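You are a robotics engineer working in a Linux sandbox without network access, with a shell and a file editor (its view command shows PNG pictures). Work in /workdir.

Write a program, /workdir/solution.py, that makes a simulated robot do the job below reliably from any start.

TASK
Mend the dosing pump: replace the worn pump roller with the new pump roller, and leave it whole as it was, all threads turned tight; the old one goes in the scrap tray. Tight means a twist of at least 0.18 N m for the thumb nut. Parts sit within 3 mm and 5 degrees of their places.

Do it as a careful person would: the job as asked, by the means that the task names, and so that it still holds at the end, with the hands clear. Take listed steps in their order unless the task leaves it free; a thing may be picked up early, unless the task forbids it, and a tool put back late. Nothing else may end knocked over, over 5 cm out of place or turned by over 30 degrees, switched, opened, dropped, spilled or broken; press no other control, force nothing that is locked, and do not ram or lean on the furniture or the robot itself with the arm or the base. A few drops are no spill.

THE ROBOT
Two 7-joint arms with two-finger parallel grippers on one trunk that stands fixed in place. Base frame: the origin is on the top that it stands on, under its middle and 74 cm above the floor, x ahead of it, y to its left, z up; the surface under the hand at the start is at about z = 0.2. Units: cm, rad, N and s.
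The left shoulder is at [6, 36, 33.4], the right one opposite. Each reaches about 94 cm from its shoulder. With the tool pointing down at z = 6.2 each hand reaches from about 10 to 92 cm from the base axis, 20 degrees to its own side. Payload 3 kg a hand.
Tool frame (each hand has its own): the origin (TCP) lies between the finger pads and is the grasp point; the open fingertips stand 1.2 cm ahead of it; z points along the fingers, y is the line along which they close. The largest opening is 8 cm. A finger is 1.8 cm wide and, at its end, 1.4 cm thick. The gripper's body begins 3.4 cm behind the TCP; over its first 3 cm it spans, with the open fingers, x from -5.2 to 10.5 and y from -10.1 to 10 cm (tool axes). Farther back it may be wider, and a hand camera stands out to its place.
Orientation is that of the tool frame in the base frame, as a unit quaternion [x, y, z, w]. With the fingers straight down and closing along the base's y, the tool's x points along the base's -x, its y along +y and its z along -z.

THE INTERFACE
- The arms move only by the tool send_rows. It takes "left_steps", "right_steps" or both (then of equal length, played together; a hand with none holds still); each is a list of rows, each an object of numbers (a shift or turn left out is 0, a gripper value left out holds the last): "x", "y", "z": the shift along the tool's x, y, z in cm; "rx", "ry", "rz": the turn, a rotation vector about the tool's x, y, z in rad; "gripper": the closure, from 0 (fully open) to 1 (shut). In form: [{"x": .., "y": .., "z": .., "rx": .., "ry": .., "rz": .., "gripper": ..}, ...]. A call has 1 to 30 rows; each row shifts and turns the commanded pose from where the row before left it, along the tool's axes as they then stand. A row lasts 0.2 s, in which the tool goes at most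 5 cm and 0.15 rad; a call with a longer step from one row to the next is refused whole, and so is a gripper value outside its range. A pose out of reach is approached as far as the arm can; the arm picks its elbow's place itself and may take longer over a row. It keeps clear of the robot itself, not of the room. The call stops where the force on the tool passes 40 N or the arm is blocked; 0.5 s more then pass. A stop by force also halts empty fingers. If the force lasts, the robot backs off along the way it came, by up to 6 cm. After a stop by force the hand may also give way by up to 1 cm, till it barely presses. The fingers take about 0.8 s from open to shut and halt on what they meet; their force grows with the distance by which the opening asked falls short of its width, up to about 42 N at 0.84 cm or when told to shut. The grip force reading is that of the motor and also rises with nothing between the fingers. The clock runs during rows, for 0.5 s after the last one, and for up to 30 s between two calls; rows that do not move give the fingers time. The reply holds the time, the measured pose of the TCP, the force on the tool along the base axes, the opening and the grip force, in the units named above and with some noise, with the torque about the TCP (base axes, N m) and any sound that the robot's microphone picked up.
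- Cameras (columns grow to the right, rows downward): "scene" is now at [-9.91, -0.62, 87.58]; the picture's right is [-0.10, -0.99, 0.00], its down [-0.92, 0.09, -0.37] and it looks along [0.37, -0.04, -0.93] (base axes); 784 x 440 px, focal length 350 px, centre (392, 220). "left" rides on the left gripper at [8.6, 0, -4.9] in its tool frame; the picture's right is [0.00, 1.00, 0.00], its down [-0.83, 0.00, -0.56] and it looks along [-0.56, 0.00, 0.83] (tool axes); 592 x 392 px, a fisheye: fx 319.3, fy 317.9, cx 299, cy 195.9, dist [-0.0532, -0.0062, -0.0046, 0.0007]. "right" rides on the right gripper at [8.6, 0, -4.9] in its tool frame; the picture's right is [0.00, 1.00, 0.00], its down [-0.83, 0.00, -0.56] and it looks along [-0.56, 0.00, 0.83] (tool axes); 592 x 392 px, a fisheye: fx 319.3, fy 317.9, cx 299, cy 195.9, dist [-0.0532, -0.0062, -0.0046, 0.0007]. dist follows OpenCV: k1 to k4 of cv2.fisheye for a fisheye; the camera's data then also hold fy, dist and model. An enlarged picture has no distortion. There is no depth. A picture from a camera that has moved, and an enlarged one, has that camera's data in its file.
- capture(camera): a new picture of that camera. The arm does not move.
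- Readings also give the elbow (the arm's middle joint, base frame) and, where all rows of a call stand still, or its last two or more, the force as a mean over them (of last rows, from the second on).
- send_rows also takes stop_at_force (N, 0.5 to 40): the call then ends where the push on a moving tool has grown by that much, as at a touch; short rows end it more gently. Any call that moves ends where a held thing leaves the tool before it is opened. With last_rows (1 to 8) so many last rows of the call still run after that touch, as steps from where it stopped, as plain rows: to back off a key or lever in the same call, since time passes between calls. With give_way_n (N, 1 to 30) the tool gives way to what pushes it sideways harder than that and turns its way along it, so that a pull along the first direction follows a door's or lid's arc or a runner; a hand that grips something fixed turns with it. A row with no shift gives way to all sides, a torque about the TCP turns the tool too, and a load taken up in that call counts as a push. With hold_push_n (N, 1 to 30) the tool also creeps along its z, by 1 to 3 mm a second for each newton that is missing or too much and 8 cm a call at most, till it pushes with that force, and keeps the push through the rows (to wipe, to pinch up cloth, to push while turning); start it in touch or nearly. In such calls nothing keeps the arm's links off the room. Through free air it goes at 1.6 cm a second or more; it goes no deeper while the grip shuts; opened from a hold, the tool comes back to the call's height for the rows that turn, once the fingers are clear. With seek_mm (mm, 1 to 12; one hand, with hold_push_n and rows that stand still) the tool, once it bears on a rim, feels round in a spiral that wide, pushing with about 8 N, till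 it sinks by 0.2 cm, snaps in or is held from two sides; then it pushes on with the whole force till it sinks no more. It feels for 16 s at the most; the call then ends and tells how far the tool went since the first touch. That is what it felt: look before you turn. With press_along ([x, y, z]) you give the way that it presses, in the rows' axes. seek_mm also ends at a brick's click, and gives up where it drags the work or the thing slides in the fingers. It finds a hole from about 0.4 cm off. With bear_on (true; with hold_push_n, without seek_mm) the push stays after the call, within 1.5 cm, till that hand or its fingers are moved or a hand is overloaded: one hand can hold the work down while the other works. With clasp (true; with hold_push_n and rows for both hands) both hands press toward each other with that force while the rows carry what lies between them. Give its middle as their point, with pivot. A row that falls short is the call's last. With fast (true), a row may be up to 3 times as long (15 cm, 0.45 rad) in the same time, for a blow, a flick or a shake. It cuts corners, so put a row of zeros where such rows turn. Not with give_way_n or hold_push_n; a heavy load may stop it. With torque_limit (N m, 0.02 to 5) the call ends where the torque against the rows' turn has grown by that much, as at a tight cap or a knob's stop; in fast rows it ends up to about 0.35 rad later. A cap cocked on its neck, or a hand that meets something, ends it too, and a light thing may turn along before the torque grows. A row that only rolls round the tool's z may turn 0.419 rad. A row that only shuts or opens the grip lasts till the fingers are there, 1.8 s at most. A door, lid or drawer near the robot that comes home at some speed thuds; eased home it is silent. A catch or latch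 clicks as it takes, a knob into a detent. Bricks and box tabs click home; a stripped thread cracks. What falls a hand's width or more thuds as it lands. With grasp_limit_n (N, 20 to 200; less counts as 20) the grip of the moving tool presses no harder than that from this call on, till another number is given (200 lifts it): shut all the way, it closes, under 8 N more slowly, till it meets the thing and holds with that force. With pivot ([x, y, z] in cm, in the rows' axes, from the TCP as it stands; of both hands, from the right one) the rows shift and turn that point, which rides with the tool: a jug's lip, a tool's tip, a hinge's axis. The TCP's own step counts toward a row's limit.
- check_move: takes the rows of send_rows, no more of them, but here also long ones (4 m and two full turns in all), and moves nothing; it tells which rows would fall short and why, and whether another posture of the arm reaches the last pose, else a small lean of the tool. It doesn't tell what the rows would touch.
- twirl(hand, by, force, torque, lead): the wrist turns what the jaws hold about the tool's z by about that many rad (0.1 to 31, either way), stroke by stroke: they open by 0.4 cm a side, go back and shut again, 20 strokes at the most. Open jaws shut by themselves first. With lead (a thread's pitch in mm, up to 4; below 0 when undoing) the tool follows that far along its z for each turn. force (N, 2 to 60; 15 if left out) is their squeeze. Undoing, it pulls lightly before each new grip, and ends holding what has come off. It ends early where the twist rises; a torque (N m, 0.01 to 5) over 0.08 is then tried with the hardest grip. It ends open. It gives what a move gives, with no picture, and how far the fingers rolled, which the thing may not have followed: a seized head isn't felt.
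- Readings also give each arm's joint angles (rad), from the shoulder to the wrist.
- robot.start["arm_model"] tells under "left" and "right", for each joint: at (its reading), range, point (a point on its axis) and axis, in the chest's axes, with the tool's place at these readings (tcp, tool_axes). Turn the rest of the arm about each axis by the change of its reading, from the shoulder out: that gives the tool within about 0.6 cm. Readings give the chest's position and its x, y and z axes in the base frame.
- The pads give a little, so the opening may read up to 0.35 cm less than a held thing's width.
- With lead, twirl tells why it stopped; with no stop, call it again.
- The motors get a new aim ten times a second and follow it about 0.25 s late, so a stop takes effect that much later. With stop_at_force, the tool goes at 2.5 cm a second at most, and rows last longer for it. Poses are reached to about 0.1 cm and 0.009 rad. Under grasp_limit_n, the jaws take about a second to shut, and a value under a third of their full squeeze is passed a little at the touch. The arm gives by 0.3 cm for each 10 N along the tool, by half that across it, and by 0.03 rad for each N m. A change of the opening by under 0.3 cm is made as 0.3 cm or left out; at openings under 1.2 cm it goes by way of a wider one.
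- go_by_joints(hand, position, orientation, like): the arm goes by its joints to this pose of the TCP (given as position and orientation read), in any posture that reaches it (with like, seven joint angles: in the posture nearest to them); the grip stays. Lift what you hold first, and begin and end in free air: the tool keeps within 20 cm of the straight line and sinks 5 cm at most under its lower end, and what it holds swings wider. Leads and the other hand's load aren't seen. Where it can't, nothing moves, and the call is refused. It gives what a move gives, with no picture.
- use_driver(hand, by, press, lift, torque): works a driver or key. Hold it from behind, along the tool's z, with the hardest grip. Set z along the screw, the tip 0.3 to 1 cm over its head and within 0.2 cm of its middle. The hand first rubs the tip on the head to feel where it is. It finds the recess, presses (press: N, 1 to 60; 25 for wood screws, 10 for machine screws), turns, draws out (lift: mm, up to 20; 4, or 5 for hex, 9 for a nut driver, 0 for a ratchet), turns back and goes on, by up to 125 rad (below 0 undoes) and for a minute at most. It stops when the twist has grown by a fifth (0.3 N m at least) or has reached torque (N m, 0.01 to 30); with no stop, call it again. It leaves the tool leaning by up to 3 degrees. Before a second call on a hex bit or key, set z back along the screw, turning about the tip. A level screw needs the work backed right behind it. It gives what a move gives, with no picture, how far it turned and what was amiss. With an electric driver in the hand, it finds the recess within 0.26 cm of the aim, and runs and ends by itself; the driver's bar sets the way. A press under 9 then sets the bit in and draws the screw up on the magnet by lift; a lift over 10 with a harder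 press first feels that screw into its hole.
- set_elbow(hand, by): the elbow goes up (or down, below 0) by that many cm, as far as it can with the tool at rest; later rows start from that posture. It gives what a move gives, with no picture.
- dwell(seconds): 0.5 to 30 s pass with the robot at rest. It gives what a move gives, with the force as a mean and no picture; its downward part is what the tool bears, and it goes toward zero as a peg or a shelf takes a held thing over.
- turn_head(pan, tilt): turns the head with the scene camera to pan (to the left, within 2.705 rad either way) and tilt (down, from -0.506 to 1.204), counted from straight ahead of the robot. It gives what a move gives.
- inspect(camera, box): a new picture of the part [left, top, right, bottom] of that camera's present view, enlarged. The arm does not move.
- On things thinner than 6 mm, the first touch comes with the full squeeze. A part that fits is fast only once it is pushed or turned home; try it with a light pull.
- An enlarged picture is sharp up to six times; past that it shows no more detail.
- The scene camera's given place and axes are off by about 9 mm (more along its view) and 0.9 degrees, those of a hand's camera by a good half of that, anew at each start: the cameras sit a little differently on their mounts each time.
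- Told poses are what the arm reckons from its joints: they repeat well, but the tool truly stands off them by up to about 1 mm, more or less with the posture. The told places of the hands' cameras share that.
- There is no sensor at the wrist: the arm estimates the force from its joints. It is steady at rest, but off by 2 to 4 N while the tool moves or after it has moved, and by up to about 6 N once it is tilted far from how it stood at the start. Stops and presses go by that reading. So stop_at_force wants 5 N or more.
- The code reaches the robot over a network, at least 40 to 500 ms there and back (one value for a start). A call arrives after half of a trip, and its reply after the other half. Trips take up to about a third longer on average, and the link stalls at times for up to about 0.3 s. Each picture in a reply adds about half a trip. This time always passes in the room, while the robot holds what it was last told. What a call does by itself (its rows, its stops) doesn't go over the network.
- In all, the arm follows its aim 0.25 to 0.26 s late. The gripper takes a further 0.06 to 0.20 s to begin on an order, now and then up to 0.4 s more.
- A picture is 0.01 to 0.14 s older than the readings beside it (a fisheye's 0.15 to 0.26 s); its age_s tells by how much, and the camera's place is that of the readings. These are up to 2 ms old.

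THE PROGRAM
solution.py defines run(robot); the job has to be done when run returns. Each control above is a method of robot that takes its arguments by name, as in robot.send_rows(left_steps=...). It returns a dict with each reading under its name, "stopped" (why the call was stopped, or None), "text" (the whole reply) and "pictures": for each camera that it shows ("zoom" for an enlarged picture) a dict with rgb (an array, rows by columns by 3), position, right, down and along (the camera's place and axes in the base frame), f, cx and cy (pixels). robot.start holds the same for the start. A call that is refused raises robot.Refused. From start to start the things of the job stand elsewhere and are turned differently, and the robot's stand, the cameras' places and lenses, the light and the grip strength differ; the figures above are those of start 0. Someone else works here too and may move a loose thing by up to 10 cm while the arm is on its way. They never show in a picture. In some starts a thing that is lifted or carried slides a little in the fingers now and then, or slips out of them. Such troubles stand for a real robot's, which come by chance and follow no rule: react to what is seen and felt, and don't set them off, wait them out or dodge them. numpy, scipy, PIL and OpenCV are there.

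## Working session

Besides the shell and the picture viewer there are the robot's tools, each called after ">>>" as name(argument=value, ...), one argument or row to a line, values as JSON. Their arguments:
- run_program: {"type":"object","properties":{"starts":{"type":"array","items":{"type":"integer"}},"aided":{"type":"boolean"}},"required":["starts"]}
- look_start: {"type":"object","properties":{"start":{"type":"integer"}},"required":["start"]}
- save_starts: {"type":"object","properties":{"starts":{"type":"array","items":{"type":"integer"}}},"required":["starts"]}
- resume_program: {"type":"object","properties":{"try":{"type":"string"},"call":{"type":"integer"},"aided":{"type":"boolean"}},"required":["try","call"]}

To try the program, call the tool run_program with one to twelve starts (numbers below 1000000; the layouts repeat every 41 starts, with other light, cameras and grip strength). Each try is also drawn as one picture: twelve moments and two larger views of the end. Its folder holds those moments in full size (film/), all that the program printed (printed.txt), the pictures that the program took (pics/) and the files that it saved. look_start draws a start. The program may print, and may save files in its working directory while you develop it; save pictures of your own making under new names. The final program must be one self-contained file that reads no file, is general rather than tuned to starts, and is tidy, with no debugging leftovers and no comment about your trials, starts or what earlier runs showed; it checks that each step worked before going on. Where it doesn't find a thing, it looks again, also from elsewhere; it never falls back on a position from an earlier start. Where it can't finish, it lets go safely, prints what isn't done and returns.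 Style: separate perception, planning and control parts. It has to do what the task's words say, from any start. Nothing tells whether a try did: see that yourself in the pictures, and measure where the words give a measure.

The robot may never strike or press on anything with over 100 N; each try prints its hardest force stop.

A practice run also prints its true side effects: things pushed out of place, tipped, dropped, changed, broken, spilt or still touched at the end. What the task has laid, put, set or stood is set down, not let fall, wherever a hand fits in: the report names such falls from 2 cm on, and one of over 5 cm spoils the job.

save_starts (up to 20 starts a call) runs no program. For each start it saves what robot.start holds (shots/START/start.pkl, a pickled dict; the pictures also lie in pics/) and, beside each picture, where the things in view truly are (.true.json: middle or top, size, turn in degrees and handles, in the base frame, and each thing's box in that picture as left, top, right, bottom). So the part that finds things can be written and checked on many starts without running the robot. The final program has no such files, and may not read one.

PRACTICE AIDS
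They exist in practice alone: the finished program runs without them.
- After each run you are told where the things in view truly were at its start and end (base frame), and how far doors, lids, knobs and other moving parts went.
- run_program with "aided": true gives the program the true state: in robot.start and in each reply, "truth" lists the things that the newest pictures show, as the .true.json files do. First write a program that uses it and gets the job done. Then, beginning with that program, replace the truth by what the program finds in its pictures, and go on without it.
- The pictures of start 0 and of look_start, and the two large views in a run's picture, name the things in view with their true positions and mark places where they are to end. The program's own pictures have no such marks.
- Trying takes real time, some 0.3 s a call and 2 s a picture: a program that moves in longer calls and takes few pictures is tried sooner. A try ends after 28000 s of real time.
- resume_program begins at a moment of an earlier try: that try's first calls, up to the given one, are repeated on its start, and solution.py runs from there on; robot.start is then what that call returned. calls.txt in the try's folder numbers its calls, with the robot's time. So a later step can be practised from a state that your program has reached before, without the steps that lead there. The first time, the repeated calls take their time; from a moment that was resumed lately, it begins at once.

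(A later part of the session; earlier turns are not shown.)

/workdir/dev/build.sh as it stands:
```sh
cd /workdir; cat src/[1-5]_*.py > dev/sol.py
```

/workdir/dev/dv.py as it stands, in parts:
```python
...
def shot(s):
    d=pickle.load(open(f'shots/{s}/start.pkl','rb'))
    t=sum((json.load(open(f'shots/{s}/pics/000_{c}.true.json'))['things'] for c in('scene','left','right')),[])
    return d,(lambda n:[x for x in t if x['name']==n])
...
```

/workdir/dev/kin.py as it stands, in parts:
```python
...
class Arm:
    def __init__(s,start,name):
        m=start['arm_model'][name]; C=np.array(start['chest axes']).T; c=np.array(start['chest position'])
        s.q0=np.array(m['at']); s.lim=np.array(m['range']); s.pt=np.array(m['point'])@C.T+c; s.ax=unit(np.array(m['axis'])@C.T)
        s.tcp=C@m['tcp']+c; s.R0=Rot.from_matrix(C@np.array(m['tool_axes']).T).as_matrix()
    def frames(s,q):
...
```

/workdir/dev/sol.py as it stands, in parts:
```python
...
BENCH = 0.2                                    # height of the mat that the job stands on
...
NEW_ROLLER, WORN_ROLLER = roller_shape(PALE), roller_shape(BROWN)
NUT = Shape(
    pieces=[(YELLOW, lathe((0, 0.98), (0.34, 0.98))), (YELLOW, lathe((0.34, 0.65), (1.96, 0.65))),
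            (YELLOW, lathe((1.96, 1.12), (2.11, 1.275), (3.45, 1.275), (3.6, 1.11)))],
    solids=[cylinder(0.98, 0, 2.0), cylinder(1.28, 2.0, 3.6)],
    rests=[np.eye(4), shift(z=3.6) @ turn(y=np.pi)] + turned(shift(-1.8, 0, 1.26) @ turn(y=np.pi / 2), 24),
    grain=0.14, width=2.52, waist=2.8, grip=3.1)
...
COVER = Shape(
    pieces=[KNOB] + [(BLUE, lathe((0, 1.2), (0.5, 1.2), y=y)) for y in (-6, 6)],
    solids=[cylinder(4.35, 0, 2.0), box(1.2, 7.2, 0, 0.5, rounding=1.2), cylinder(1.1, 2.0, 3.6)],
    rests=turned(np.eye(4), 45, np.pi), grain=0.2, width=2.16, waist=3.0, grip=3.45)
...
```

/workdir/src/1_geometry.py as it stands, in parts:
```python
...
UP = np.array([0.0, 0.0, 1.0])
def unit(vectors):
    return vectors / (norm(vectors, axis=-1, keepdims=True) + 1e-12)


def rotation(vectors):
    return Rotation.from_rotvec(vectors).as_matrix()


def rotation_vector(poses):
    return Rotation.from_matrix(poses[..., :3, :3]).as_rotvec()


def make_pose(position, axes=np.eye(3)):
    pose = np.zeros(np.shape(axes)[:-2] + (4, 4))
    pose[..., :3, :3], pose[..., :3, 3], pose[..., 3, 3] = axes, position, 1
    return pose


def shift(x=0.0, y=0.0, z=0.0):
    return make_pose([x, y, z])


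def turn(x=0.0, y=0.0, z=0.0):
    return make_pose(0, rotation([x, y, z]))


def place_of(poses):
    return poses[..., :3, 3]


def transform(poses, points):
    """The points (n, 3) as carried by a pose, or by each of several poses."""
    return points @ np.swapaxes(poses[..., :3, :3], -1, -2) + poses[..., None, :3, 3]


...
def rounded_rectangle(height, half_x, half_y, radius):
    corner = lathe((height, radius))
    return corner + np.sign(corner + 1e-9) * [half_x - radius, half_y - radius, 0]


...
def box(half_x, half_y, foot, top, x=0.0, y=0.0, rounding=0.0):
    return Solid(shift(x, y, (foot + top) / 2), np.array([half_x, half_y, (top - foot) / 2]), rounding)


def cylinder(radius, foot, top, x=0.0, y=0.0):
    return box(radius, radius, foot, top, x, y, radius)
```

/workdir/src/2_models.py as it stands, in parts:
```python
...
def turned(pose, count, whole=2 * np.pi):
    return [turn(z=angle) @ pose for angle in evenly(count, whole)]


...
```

```bash
cd /workdir; cat > src/4_planning.py <<'E'
# ======================================================================================================
# Planning
# ======================================================================================================

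FINGERS_DOWN = turn(y=np.pi)
SPINS = np.array(turned(np.eye(4), 24))
CAMERA_IN_HAND = np.array([[8.6, 0.0, -4.9]])
HOVER = 3.2                                    # a grasp or a set-down begins this far above its place
FINGER_ROOM = 1.2                              # the jaws open by this much more than a thing's width
REST_POSTURE = np.array([0, -0.4, 0, 2.25, 0, 1.29, -0.8])
CAMERA_POST = cylinder(6.0, 0, 100)


def balls_in_box(low, high, radius):
    """Rows (x, y, z, radius) of overlapping balls that fill a box."""
    lines = [np.linspace(a + radius, b - radius, int(np.ceil((b - a - 2.01 * radius) / (1.5 * radius))) + 1)
             for a, b in zip(low, high)]
    return np.array(list(product(*lines, [radius])))


def balls_along(start, end, radius):
    middles = np.linspace(start, end, int(norm(np.subtract(end, start)) / (0.8 * radius)) + 2)
    return np.column_stack([middles, np.full(len(middles), radius)])


HAND_BODY = np.concatenate([
    balls_in_box((-3.0, -10.2, -9.0), (3.0, 10.2, -3.4), 1.6),
    balls_in_box((-5.3, 5.0, -8.0), (-2.1, 10.2, -4.8), 1.6),
    balls_in_box((3.0, -1.6, -9.0), (8.0, 1.6, -5.8), 1.6),
    balls_in_box((7.2, -2.2, -8.8), (12.0, 2.2, -3.8), 1.6)])
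FINGER = np.concatenate([balls_in_box((-0.9, 0, -1.0), (0.9, 1.4, 1.2), 0.4),
                         balls_in_box((-1.0, 0.2, -3.4), (1.0, 2.6, -0.4), 1.0)])


def hand_balls(opening, load=None, held=None):
    """The hand in the tool frame, with the shape `load` at the pose `held` in it."""
    finger = FINGER + [0, opening / 2, 0, 0]
    balls = [HAND_BODY, finger, finger * [1, -1, 1, 1]]
    for solid in load.solids if load else []:
        for side in (-1, 1):
            rim = rounded_rectangle(side * solid.half[2], *solid.half[:2], solid.rounding)[::3]
            balls.append(np.pad(transform(held @ solid.pose, rim), ((0, 0), (0, 1))))
    return np.concatenate(balls)


def angle_about(axis, start, end):
    return np.arctan2(np.cross(start, end) @ axis, (start * end).sum(-1) - (start @ axis) * (end @ axis))


def two_turns(first, second, start, end, branch):
    """The angles about two crossing axes that take `start` to `end`; NaN where there are none."""
    cos, normal = first @ second, np.cross(first, second)
    a = (cos * (start @ second) - end @ first) / (cos ** 2 - 1)
    b = (cos * (end @ first) - start @ second) / (cos ** 2 - 1)
    with np.errstate(invalid="ignore"):
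        c = branch * np.sqrt((1 - a ** 2 - b ** 2 - 2 * a * b * cos) / (normal @ normal))
    between = np.outer(a, first) + np.outer(b, second) + np.outer(c, normal)
    return angle_about(first, between, end), angle_about(second, start, between)


class Arm:
    """The kinematics and the bulk of one arm."""

    def __init__(self, start, side):
        model = start["arm_model"][side]
        chest = make_pose(start["chest position"], np.transpose(start["chest axes"]))
        self.zero = np.array(model["at"])
        self.low, self.high = np.transpose(model["range"])
        self.points = transform(chest, np.array(model["point"]))
        self.axes = unit(model["axis"] @ chest[:3, :3].T)
        self.tool_at_zero = chest @ make_pose(model["tcp"], Rotation.from_matrix(model["tool_axes"]).inv().as_matrix())
        self.shoulder, self.elbow, self.wrist = shoulder, elbow, wrist = self.points[1::2]
        self.trunk = np.concatenate([balls_along(shoulder * [1, 1, 0.3], shoulder, 6.8),
                                     balls_along(shoulder * [1, 1, 0], shoulder * [1, 1, 0] - [8, 0, 0], 10)])
        flange, crown = transform(self.tool_at_zero, np.array([[0, 0, -14.0], [0, 0, -25.0]]))
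        self.limbs = [
            (1, balls_along(shoulder - 7 * self.axes[1], shoulder + 7 * self.axes[1], 6.8)),
            (3, balls_along(shoulder, elbow, 7.5)),
            (4, balls_along(elbow - 6 * self.axes[3], elbow + 6 * self.axes[3], 6.5)),
            (4, balls_along(elbow, wrist, 6.0)),
            (5, balls_along(wrist + 7.5 * self.axes[5], (wrist + elbow) / 2 + 4 * self.axes[5], 5.5)),
            (6, balls_along(flange, crown, 5.2)),
            (7, balls_along(*transform(self.tool_at_zero, np.array([[0, 0, -12.5], [4.5, -4.5, -12.5]])), 3.0))]

    def spin(self, joint, by):
        return rotation(np.outer(np.nan_to_num(by), self.axes[joint]))

    def links(self, postures):
        """How each link, from the base to the hand, has moved from its place at `zero`."""
        moves = [np.eye(4)]
        for joint, point in enumerate(self.points):
            spin = self.spin(joint, postures[:, joint] - self.zero[joint])
            moves.append(moves[-1] @ make_pose(point - spin @ point, spin))
        return moves

    def tool(self, postures):
        return self.links(postures)[-1] @ self.tool_at_zero

    def balls(self, postures, hand, first_link=1):
        """The middles (posture, ball, 3) and the radii of the balls that make up the arm and the hand."""
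        moves = self.links(postures)
        parts = [(moves[link], balls) for link, balls in self.limbs if link >= first_link]
        parts.append((moves[-1] @ self.tool_at_zero, hand))
        return (np.concatenate([transform(move, balls[:, :3]) for move, balls in parts], 1),
                np.concatenate([balls[:, 3] for _, balls in parts]))

    def postures(self, pose):
        """The postures that reach the pose, for closely spaced angles of the last joint."""
        rolls = np.arange(self.low[6], self.high[6], 0.05) - self.zero[6]
        by7, wrist_branch, shoulder_branch = np.array(list(product(rolls, (-1, 1), (-1, 1)))).T
        unroll = self.spin(6, -by7)
        link6 = pose @ inv(self.tool_at_zero) @ make_pose(self.points[6] - unroll @ self.points[6], unroll)
        back = transform(inv(link6), self.shoulder[None])[:, 0] - self.wrist
        upper, lower = self.shoulder - self.elbow, self.wrist - self.elbow
        with np.errstate(invalid="ignore"):
            bend = np.arccos((upper @ upper + lower @ lower - (back ** 2).sum(1)) / (2 * norm(upper) * norm(lower)))
        bend_at_zero = angle_about(self.axes[3], lower, upper)
        by4 = bend_at_zero - np.sign(bend_at_zero) * bend
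        by5, by6 = two_turns(*self.axes[4:6], unit(back), unit(upper @ self.spin(3, by4) - lower), wrist_branch)
        link3 = link6[:, :3, :3] @ inv(self.spin(3, by4) @ self.spin(4, by5) @ self.spin(5, by6))
        by1, by2 = two_turns(*self.axes[:2], self.axes[2], link3 @ self.axes[2], shoulder_branch)
        twist = inv(self.spin(0, by1) @ self.spin(1, by2)) @ link3
        by3 = angle_about(self.axes[2], self.axes[3], twist @ self.axes[3])
        postures = self.zero + np.stack([by1, by2, by3, by4, by5, by6, by7], 1)
        postures = self.low + (postures[np.isfinite(postures).all(1)] - self.low) % (2 * np.pi)
        return postures[self.slack(postures).min(1) > 0.02]

    def slack(self, postures):
        return np.minimum(postures - self.low, self.high - postures)

    def strain(self, postures):
        """How awkward each posture is: joints near their ends, and a twisted upper arm."""
        return 8 * (np.maximum(0.5 - self.slack(postures), 0) ** 2).sum(1) + 0.5 * np.abs(postures[:, 2])

    def track(self, postures, poses):
        """The postures nearest to the given ones that reach the poses, or None if one falls short."""
        for _ in range(25):
            moves = self.links(postures)
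            tool = moves[-1] @ self.tool_at_zero
            error = np.hstack([(place_of(poses) - place_of(tool)) / 30, rotation_vector(poses @ inv(tool))])
            if np.abs(error).max() < 0.005:
                return postures
            axes = np.stack([move[:, :3, :3] @ axis for move, axis in zip(moves[1:], self.axes)], 1)
            points = np.concatenate([transform(move, point[None]) for move, point in zip(moves[1:], self.points)], 1)
            rates = np.concatenate([np.cross(axes, place_of(tool)[:, None] - points) / 30, axes], 2)
            step = (error[:, None] @ np.linalg.pinv(rates))[:, 0]
            postures = np.clip(postures + np.clip(step, -0.3, 0.3), self.low, self.high)
        return None


@dataclass
class Obstacles:
    """All that is in the way. Beyond `examined` cm from `middle`, tall things are taken to stand."""
    solids: list
    balls: np.ndarray
    middle: np.ndarray
    examined: float

    def to_things(self, points):
        flat = points.reshape(-1, 3)
        distances = [(cdist(flat, self.balls[:, :3]) - self.balls[:, 3]).min(1)]
        return np.min(distances + [solid.distance(flat) for solid in self.solids], 0).reshape(points.shape[:-1])

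    def distance(self, points):
        beyond = norm((points - self.middle)[..., :2], axis=-1) - self.examined
        return np.minimum(self.to_things(points), points[..., 2] - np.clip(2 * beyond, BENCH, 30))

    def room(self, balls, poses):
        return (self.distance(transform(poses, balls[:, :3])) - balls[:, 3]).min(-1)

    def in_sight(self, points, eyes):
        """Whether nothing stands between each point and its eye."""
        return (self.to_things(np.linspace(points, points + 0.8 * (eyes - points), 60)[1:]) > 0).all(0)


class Stance(NamedTuple):
    cost: float
    pose: np.ndarray                           # of the tool at work
    posture: np.ndarray                        # from which the tool goes there in a straight line


def raised(poses, by):
    """The tool poses moved up, as nearly as that goes without a shift along the jaws."""
    jaws = poses[..., :3, 1]
    return make_pose(place_of(poses) + by * unit(UP - jaws * jaws[..., 2:]), poses[..., :3, :3])


def between(start, end, step):
    return np.linspace(start, end, int(np.abs(end - start).max() / step) + 2)


@dataclass
class Planner:
    """Plans for one arm, from its present posture and with the hand as it now is."""
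    arm: Arm
    posture: np.ndarray
    hand: np.ndarray
    obstacles: Obstacles

    def room(self, postures, hand):
        """The least distance of the arm from everything, its own trunk included, at each posture."""
        middles, radii = self.arm.balls(postures, hand, first_link=4)
        moves = self.arm.links(postures)
        own = [(moves[0], self.arm.trunk)] + [(moves[link], balls) for link, balls in self.arm.limbs[:2]]
        outer, outer_radii = self.arm.balls(postures, hand[:len(HAND_BODY)], first_link=5)
        rooms = [(self.obstacles.distance(middles) - radii).min(1)]
        for move, balls in own:
            gaps = cdist(transform(inv(move), outer).reshape(-1, 3), balls[:, :3]) - balls[:, 3]
            rooms.append((gaps.min(1).reshape(len(postures), -1) - outer_radii).min(1))
        return np.min(rooms, 0)

    def stance(self, poses, hand, hover=0.0, least_room=0.05, costs=0.0):
        """The best of the tool poses that the arm reaches, from `hover` above; None if there is none."""
        rooms = np.min([self.obstacles.room(hand, raised(poses, by)) for by in {0, hover / 2, hover}], 0)
        here = self.arm.tool(self.posture[None])[0]
        costs = costs + 1.5 * np.maximum(2.5 - self.obstacles.room(HAND_BODY, poses), 0) + 2 * np.maximum(1 - rooms, 0)
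        order = np.argsort(costs + 0.2 * norm(rotation_vector(poses @ inv(here)), axis=1))
        options = (self.reach(poses[i], hand, hover, costs[i]) for i in order if rooms[i] > least_room)
        return min(islice(filter(None, options), 12), key=lambda stance: stance.cost, default=None)

    def reach(self, pose, hand, hover, cost):
        at_work = self.arm.postures(pose)
        above = self.arm.postures(raised(pose, hover)) if hover and len(at_work) else at_work
        if not len(above):
            return None
        gaps = cdist(above, at_work)
        at_work = at_work[gaps.argmin(1)]
        costs = (cost + np.maximum(self.arm.strain(above), self.arm.strain(at_work)) + gaps.min(1)
                 + 0.2 * np.abs(above - self.posture).sum(1))
        best = costs.argsort()[:12:3]
        rooms = self.room(np.concatenate([above[best], at_work[best]]), HAND_BODY).reshape(2, -1).min(0)
        costs = np.where((rooms > 0.05) & (gaps.min(1)[best] < 0.5), costs[best] + np.maximum(3 - rooms, 0), np.inf)
        return Stance(costs.min(), pose, above[best[costs.argmin()]]) if costs.min() < np.inf else None

    def passage_test(self, goal, margin):
        """A test for paths to the goal: they keep the margin, or what room there is near their ends."""
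        ends = np.array([self.posture, goal])
        at_ends = self.room(ends, self.hand) - 0.3

        def is_free(postures):
            needed = np.minimum((at_ends + 3 * cdist(postures, ends)).min(1), margin)
            return (self.room(postures, self.hand) > needed).all()
        return is_free

    def straight_way(self, goal):
        """Tool poses that go up, across and down to the goal posture, as low as is safe; or None."""
        is_free = self.passage_test(goal, 1.2)
        start, end = place_of(self.arm.tool(np.array([self.posture, goal])))
        count = int(max(norm(end - start), np.abs(goal - self.posture).max() / 0.07)) + 2
        crossing = np.linspace(self.posture, goal, count)
        for rise in (0, 1, 2, 4, 6, 9, 13, 18):
            over = [np.append(point[:2], max(start[2], end[2]) + rise) for point in (start, end)]
            climb, descent = between(start, over[0], 1.0), between(over[1], end, 1.0)
            guesses = np.pad(crossing, ((len(climb), len(descent)), (0, 0)), "edge")
            poses = make_pose(np.concatenate([climb, np.linspace(*over, count), descent]),
                              self.arm.tool(guesses)[:, :3, :3])
            postures = self.arm.track(guesses, poses)
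            if postures is None or np.abs(np.diff(postures, axis=0)).max() > 0.2:
                return None
            if is_free(postures):
                return poses
        return None

    def joint_way(self, goal, random):
        """Postures that lead to the goal by free, even turns of the joints (two random trees); or None."""
        is_free = self.passage_test(goal, 2.0)

        def joined(start, end):
            return all(is_free(between(start, end, step)) for step in (0.25, 0.03))

        trees = [[[self.posture]], [[goal]]]
        way = [self.posture, goal] if joined(self.posture, goal) else None
        for attempt in range(3000):
            if way:
                break
            tree, other = trees[attempt % 2], trees[1 - attempt % 2]
            branch = tree[random.integers(len(tree))]
            tip = np.clip(branch[-1] + random.normal(0, 0.3, 7), self.arm.low + 0.03, self.arm.high - 0.03)
            if joined(branch[-1], tip):
                tree.append(branch + [tip])
                nearest = min(other, key=lambda branch: norm(branch[-1] - tip))
                if joined(tip, nearest[-1]):
                    way = (tree[-1] + nearest[::-1])[::-1 if attempt % 2 else 1]
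        if not way:
            return None
        way = np.concatenate([between(start, end, 0.15) for start, end in zip(way, way[1:])])
        steps, at = [], 0
        while at < len(way) - 1:
            onward = next((i for i in range(len(way) - 1, at + 1, -1) if joined(way[at], way[i])), at + 1)
            steps.extend(between(way[at], way[onward], 0.6)[1:])
            at = onward
        return steps

    def viewpoint(self, point, heights, unlike=()):
        """A stance from which the hand's camera sees the point, from another side than the eyes `unlike`."""
        options = list(product(enumerate(heights), (0, 4, -4), SPINS))
        poses = np.array([make_pose(point) @ spin @ shift(aside, 0, height) @ FINGERS_DOWN
                          for (_, height), aside, spin in options])
        costs = np.array([0.6 * rank + 0.2 * abs(aside) for (rank, _), aside, _ in options])
        eyes = transform(poses, CAMERA_IN_HAND)[:, 0]
        directions = unit(eyes - point)
        good = self.obstacles.in_sight(point, eyes) & (directions[:, 2] > 0.7)
        for eye in unlike:
            costs += 10 * np.maximum(0.65 - norm(directions - unit(eye - point), axis=1), 0)
        return self.stance(poses[good], self.hand, least_room=0.8, costs=costs[good]) if good.any() else None

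    def out_of_the_way(self, point):
        """A posture at rest that leaves the space over the point to the other arm; None if it is left already."""
        bearings = np.arange(self.arm.low[0] + 0.1, self.arm.high[0], 0.1)
        postures = np.vstack([self.posture, REST_POSTURE + np.outer(bearings, np.eye(7)[0])])
        middles, _ = self.arm.balls(postures, HAND_BODY[::6])
        nearness = np.maximum(1 - norm((middles - point)[..., :2], axis=-1) / 50, 0) * (middles[..., 2] < 55)
        costs = (nearness ** 2).sum(1) + 0.1 * np.abs(postures - self.posture).max(1)
        return postures[costs.argmin()] if costs.min() < costs[0] - 0.15 else None


def symmetries(shape):
    """The turns that leave a thing as it is."""
    if shape is COVER:
        return np.eye(4)[None]
    flipped = [shift(z=shape.height) @ turn(y=np.pi) @ SPINS] if shape.reversible else []
    return np.concatenate([SPINS] + flipped)


def grips(shape):
    """Pairs of the tool's pose on a thing and the width between the jaws, best first."""
    from_above = shift(z=shape.grip) @ FINGERS_DOWN
    if shape is COVER:
        return [(spin @ from_above, shape.width) for spin in sorted(SPINS, key=lambda spin: abs(spin[0, 1]))]
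    slanted = [shift(z=shape.waist) @ FINGERS_DOWN @ turn(y=side * np.radians(slant)) @ shift(z=-back)
               for slant in (20, 35, 45, 55, 65, 90, 120) for back in (0.2, 0.6) for side in (-1, 1)]
    by_the_ends = [shift(z=shape.height / 2) @ turn(x=side * np.pi / 2) @ shift(z=-0.5) for side in (-1, 1)]
    return [(grip, shape.width) for grip in [from_above] + slanted] + [(grip, shape.height) for grip in by_the_ends]


E
cat > src/5_control.py <<'E'
E
sed -i 's/^from scipy.spatial.transform import Rotation/from scipy.spatial.distance import cdist\n&/' src/1_geometry.py; sh dev/build.sh
cat > dev/t5.py <<'E'
from dv import *
d,g=shot(0); A=Arm(d,'right'); B=Arm(d,'left')
q=np.array([d['right_joint angles']]); print(A.tool(q))
t0=time.time(); Q=A.postures(shift(26,16,10)@FINGERS_DOWN); print(len(Q),time.time()-t0,abs(A.tool(Q)-shift(26,16,10)@FINGERS_DOWN).max())
print(len(HAND_BODY),len(FINGER),[len(b) for _,b in A.limbs],len(A.trunk)); print(A.points,A.axes)
ob=Obstacles([],B.trunk,np.array([26,10,0]),60)
for sh in (NUT,NEW_ROLLER):
  for G,w in grips(sh):
    h=hand_balls(w+1.2); L=shift(40,0,BENCH)@sh.rests[2]; U=shift(40,0,BENCH)
    print(G[:3,3],np.degrees(np.arctan2(-G[0,2],-G[2,2])).round(),'lying %.2f'%ob.room(h,L@SPINS[[0,12]]@G).max(),'%.2f'%ob.room(h,L@SPINS@G).max(),'upright %.2f'%ob.room(h,U@G),[round(max(ob.room(h,U@shift(z=np.sin(a))@turn(y=s*a)@G) for s in(-1,1)),2) for a in(.17,.35)])
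E
python dev/t5.py
```

```text
[[[-1.   -0.    0.   59.09]
  [-0.    1.    0.    0.08]
  [-0.    0.   -1.   38.5 ]
  [ 0.    0.    0.    1.  ]]]
50 0.0018093585968017578 0.0035340277665358855
66 28 [4, 7, 4, 10, 6, 4, 4] 9
[[  5.99 -35.99  33.4 ]
 [  5.99 -35.99  33.4 ]
 [ 13.15 -31.87  63.91]
 [ 19.67 -27.31  61.76]
 [ 51.9   -5.    59.15]
 [ 51.9   -5.    59.15]
 [ 59.11   0.05  48.45]] [[ 0.    0.    1.  ]
 [-0.5   0.87  0.  ]
 [ 0.23  0.13  0.97]
 [-0.57  0.82  0.02]
 [ 0.79  0.55 -0.27]
 [-0.57  0.82  0.  ]
 [ 0.    0.   -1.  ]]
[0.  0.  3.1] -0.0 lying -4.04 -3.92 upright 1.90 [np.float64(1.95), np.float64(1.93)]
[-0.07  0.    2.99] -20.0 lying -1.56 -1.56 upright 1.67 [np.float64(1.85), np.float64(1.97)]
[0.07 0.   2.99] 20.0 lying -6.07 -6.07 upright 1.67 [np.float64(1.85), np.float64(1.97)]
[-0.21  0.    3.36] -20.0 lying -1.42 -1.42 upright 2.04 [np.float64(2.24), np.float64(2.37)]
[0.21 0.   3.36] 20.0 lying -6.21 -6.21 upright 2.04 [np.float64(2.24), np.float64(2.37)]
[-0.11  0.    2.96] -35.0 lying 0.11 0.11 upright -0.18 [np.float64(1.77), np.float64(1.86)]
[0.11 0.   2.96] 35.0 lying -5.65 -5.12 upright 1.62 [np.float64(1.77), np.float64(1.86)]
[-0.34  0.    3.29] -35.0 lying 0.34 0.34 upright 0.15 [np.float64(2.13), np.float64(2.25)]
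[0.34 0.   3.29] 35.0 lying -5.42 -4.96 upright 1.95 [np.float64(2.13), np.float64(2.25)]
[-0.14  0.    2.94] -45.0 lying 0.08 0.08 upright -2.19 [np.float64(-0.1), np.float64(1.82)]
[0.14 0.   2.94] 45.0 lying -3.73 -3.58 upright 1.62 [np.float64(1.77), np.float64(1.82)]
[-0.42  0.    3.22] -45.0 lying 0.37 0.37 upright -1.91 [np.float64(0.22), np.float64(2.18)]
[0.42 0.   3.22] 45.0 lying -3.45 -3.33 upright 1.91 [np.float64(2.08), np.float64(2.18)]
[-0.16  0.    2.91] -55.0 lying 0.08 0.08 upright -4.11 [np.float64(-2.12), np.float64(0.01)]
[0.16 0.   2.91] 55.0 lying -1.72 -1.72 upright 1.65 [np.float64(1.75), np.float64(1.79)]
[-0.49  0.    3.14] -55.0 lying 0.41 0.41 upright -3.88 [np.float64(-1.83), np.float64(0.33)]
[0.49 0.   3.14] 55.0 lying -1.39 -1.39 upright 1.88 [np.float64(2.03), np.float64(2.12)]
[-0.18  0.    2.88] -65.0 lying 0.10 0.10 upright -5.86 [np.float64(-4.03), np.float64(-2.01)]
[0.18 0.   2.88] 65.0 lying 0.10 0.10 upright 0.64 [np.float64(1.78), np.float64(1.8)]
[-0.54  0.    3.05] -65.0 lying 0.47 0.47 upright -5.69 [np.float64(-3.8), np.float64(-1.73)]
[0.54 0.   3.05] 65.0 lying 0.47 0.47 upright 0.80 [np.float64(2.0), np.float64(2.08)]
[-0.2  0.   2.8] -90.0 lying 0.26 0.26 upright -9.20 [np.float64(-7.97), np.float64(-6.48)]
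[0.2 0.  2.8] 90.0 lying 0.26 0.26 upright -2.50 [np.float64(-1.2), np.float64(0.16)]
[-0.6  0.   2.8] -90.0 lying 0.66 0.66 upright -9.20 [np.float64(-7.91), np.float64(-6.34)]
[0.6 0.  2.8] 90.0 lying 0.66 0.66 upright -2.50 [np.float64(-1.13), np.float64(0.3)]
[-0.17  0.    2.7 ] -120.0 lying -0.69 -0.69 upright -11.51 [np.float64(-10.99), np.float64(-10.15)]
[0.17 0.   2.7 ] 120.0 lying 0.09 0.09 upright -5.30 [np.float64(-4.43), np.float64(-3.41)]
[-0.52  0.    2.5 ] -120.0 lying -0.34 -0.34 upright -11.71 [np.float64(-11.13), np.float64(-10.22)]
[0.52 0.   2.5 ] 120.0 lying 0.44 0.44 upright -5.50 [np.float64(-4.57), np.float64(-3.48)]
[ 0.  -0.5  1.8] -180.0 lying -4.04 0.56 upright -8.40 [np.float64(-8.37), np.float64(-8.12)]
[0.  0.5 1.8] -180.0 lying -4.04 0.56 upright -8.40 [np.float64(-8.37), np.float64(-8.12)]
[0.  0.  2.3] -0.0 lying -4.30 -4.18 upright 1.10 [np.float64(1.16), np.float64(1.18)]
[-0.07  0.    1.29] -20.0 lying -1.82 -1.82 upright -0.03 [np.float64(0.17), np.float64(0.38)]
[0.07 0.   1.29] 20.0 lying -6.33 -6.33 upright -0.03 [np.float64(0.17), np.float64(0.38)]
[-0.21  0.    1.66] -20.0 lying -1.68 -1.68 upright 0.34 [np.float64(0.57), np.float64(0.78)]
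[0.21 0.   1.66] 20.0 lying -6.47 -6.47 upright 0.34 [np.float64(0.57), np.float64(0.78)]
[-0.11  0.    1.26] -35.0 lying -0.15 -0.15 upright -1.88 [np.float64(0.1), np.float64(0.27)]
[0.11 0.   1.26] 35.0 lying -5.91 -5.38 upright -0.08 [np.float64(0.1), np.float64(0.27)]
[-0.34  0.    1.59] -35.0 lying 0.08 0.08 upright -1.55 [np.float64(0.46), np.float64(0.65)]
[0.34 0.   1.59] 35.0 lying -5.68 -5.22 upright 0.25 [np.float64(0.46), np.float64(0.65)]
[-0.14  0.    1.24] -45.0 lying -0.18 -0.18 upright -3.89 [np.float64(-1.78), np.float64(0.22)]
[0.14 0.   1.24] 45.0 lying -3.99 -3.84 upright -0.08 [np.float64(0.1), np.float64(0.22)]
[-0.42  0.    1.52] -45.0 lying 0.11 0.11 upright -3.61 [np.float64(-1.45), np.float64(0.58)]
[0.42 0.   1.52] 45.0 lying -3.71 -3.59 upright 0.21 [np.float64(0.4), np.float64(0.58)]
[-0.16  0.    1.21] -55.0 lying -0.18 -0.18 upright -5.81 [np.float64(-3.79), np.float64(-1.59)]
[0.16 0.   1.21] 55.0 lying -1.98 -1.98 upright -0.05 [np.float64(0.08), np.float64(0.2)]
[-0.49  0.    1.44] -55.0 lying 0.15 0.15 upright -5.58 [np.float64(-3.51), np.float64(-1.26)]
[0.49 0.   1.44] 55.0 lying -1.65 -1.65 upright 0.18 [np.float64(0.36), np.float64(0.53)]
[-0.18  0.    1.18] -65.0 lying -0.16 -0.16 upright -7.56 [np.float64(-5.7), np.float64(-3.61)]
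[0.18 0.   1.18] 65.0 lying -0.16 -0.16 upright -1.06 [np.float64(0.1), np.float64(0.2)]
[-0.54  0.    1.35] -65.0 lying 0.21 0.21 upright -7.39 [np.float64(-5.47), np.float64(-3.32)]
[0.54 0.   1.35] 65.0 lying 0.21 0.21 upright -0.90 [np.float64(0.33), np.float64(0.48)]
[-0.2  0.   1.1] -90.0 lying 0.00 0.00 upright -10.90 [np.float64(-9.65), np.float64(-8.07)]
[0.2 0.  1.1] 90.0 lying -0.00 -0.00 upright -4.20 [np.float64(-2.88), np.float64(-1.44)]
[-0.6  0.   1.1] -90.0 lying 0.40 0.40 upright -10.90 [np.float64(-9.58), np.float64(-7.94)]
[0.6 0.  1.1] 90.0 lying 0.40 0.40 upright -4.20 [np.float64(-2.81), np.float64(-1.3)]
[-0.17  0.    1.  ] -120.0 lying -0.95 -0.95 upright -13.21 [np.float64(-12.67), np.float64(-11.75)]
[0.17 0.   1.  ] 120.0 lying -0.17 -0.17 upright -7.00 [np.float64(-6.1), np.float64(-5.01)]
[-0.52  0.    0.8 ] -120.0 lying -0.60 -0.60 upright -13.41 [np.float64(-12.8), np.float64(-11.81)]
[0.52 0.   0.8 ] 120.0 lying 0.18 0.18 upright -7.20 [np.float64(-6.24), np.float64(-5.08)]
[ 0.  -0.5  1.1] -180.0 lying -4.30 0.30 upright -9.10 [np.float64(-9.06), np.float64(-8.78)]
[0.  0.5 1.1] -180.0 lying -4.30 0.30 upright -9.10 [np.float64(-9.06), np.float64(-8.78)]
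```

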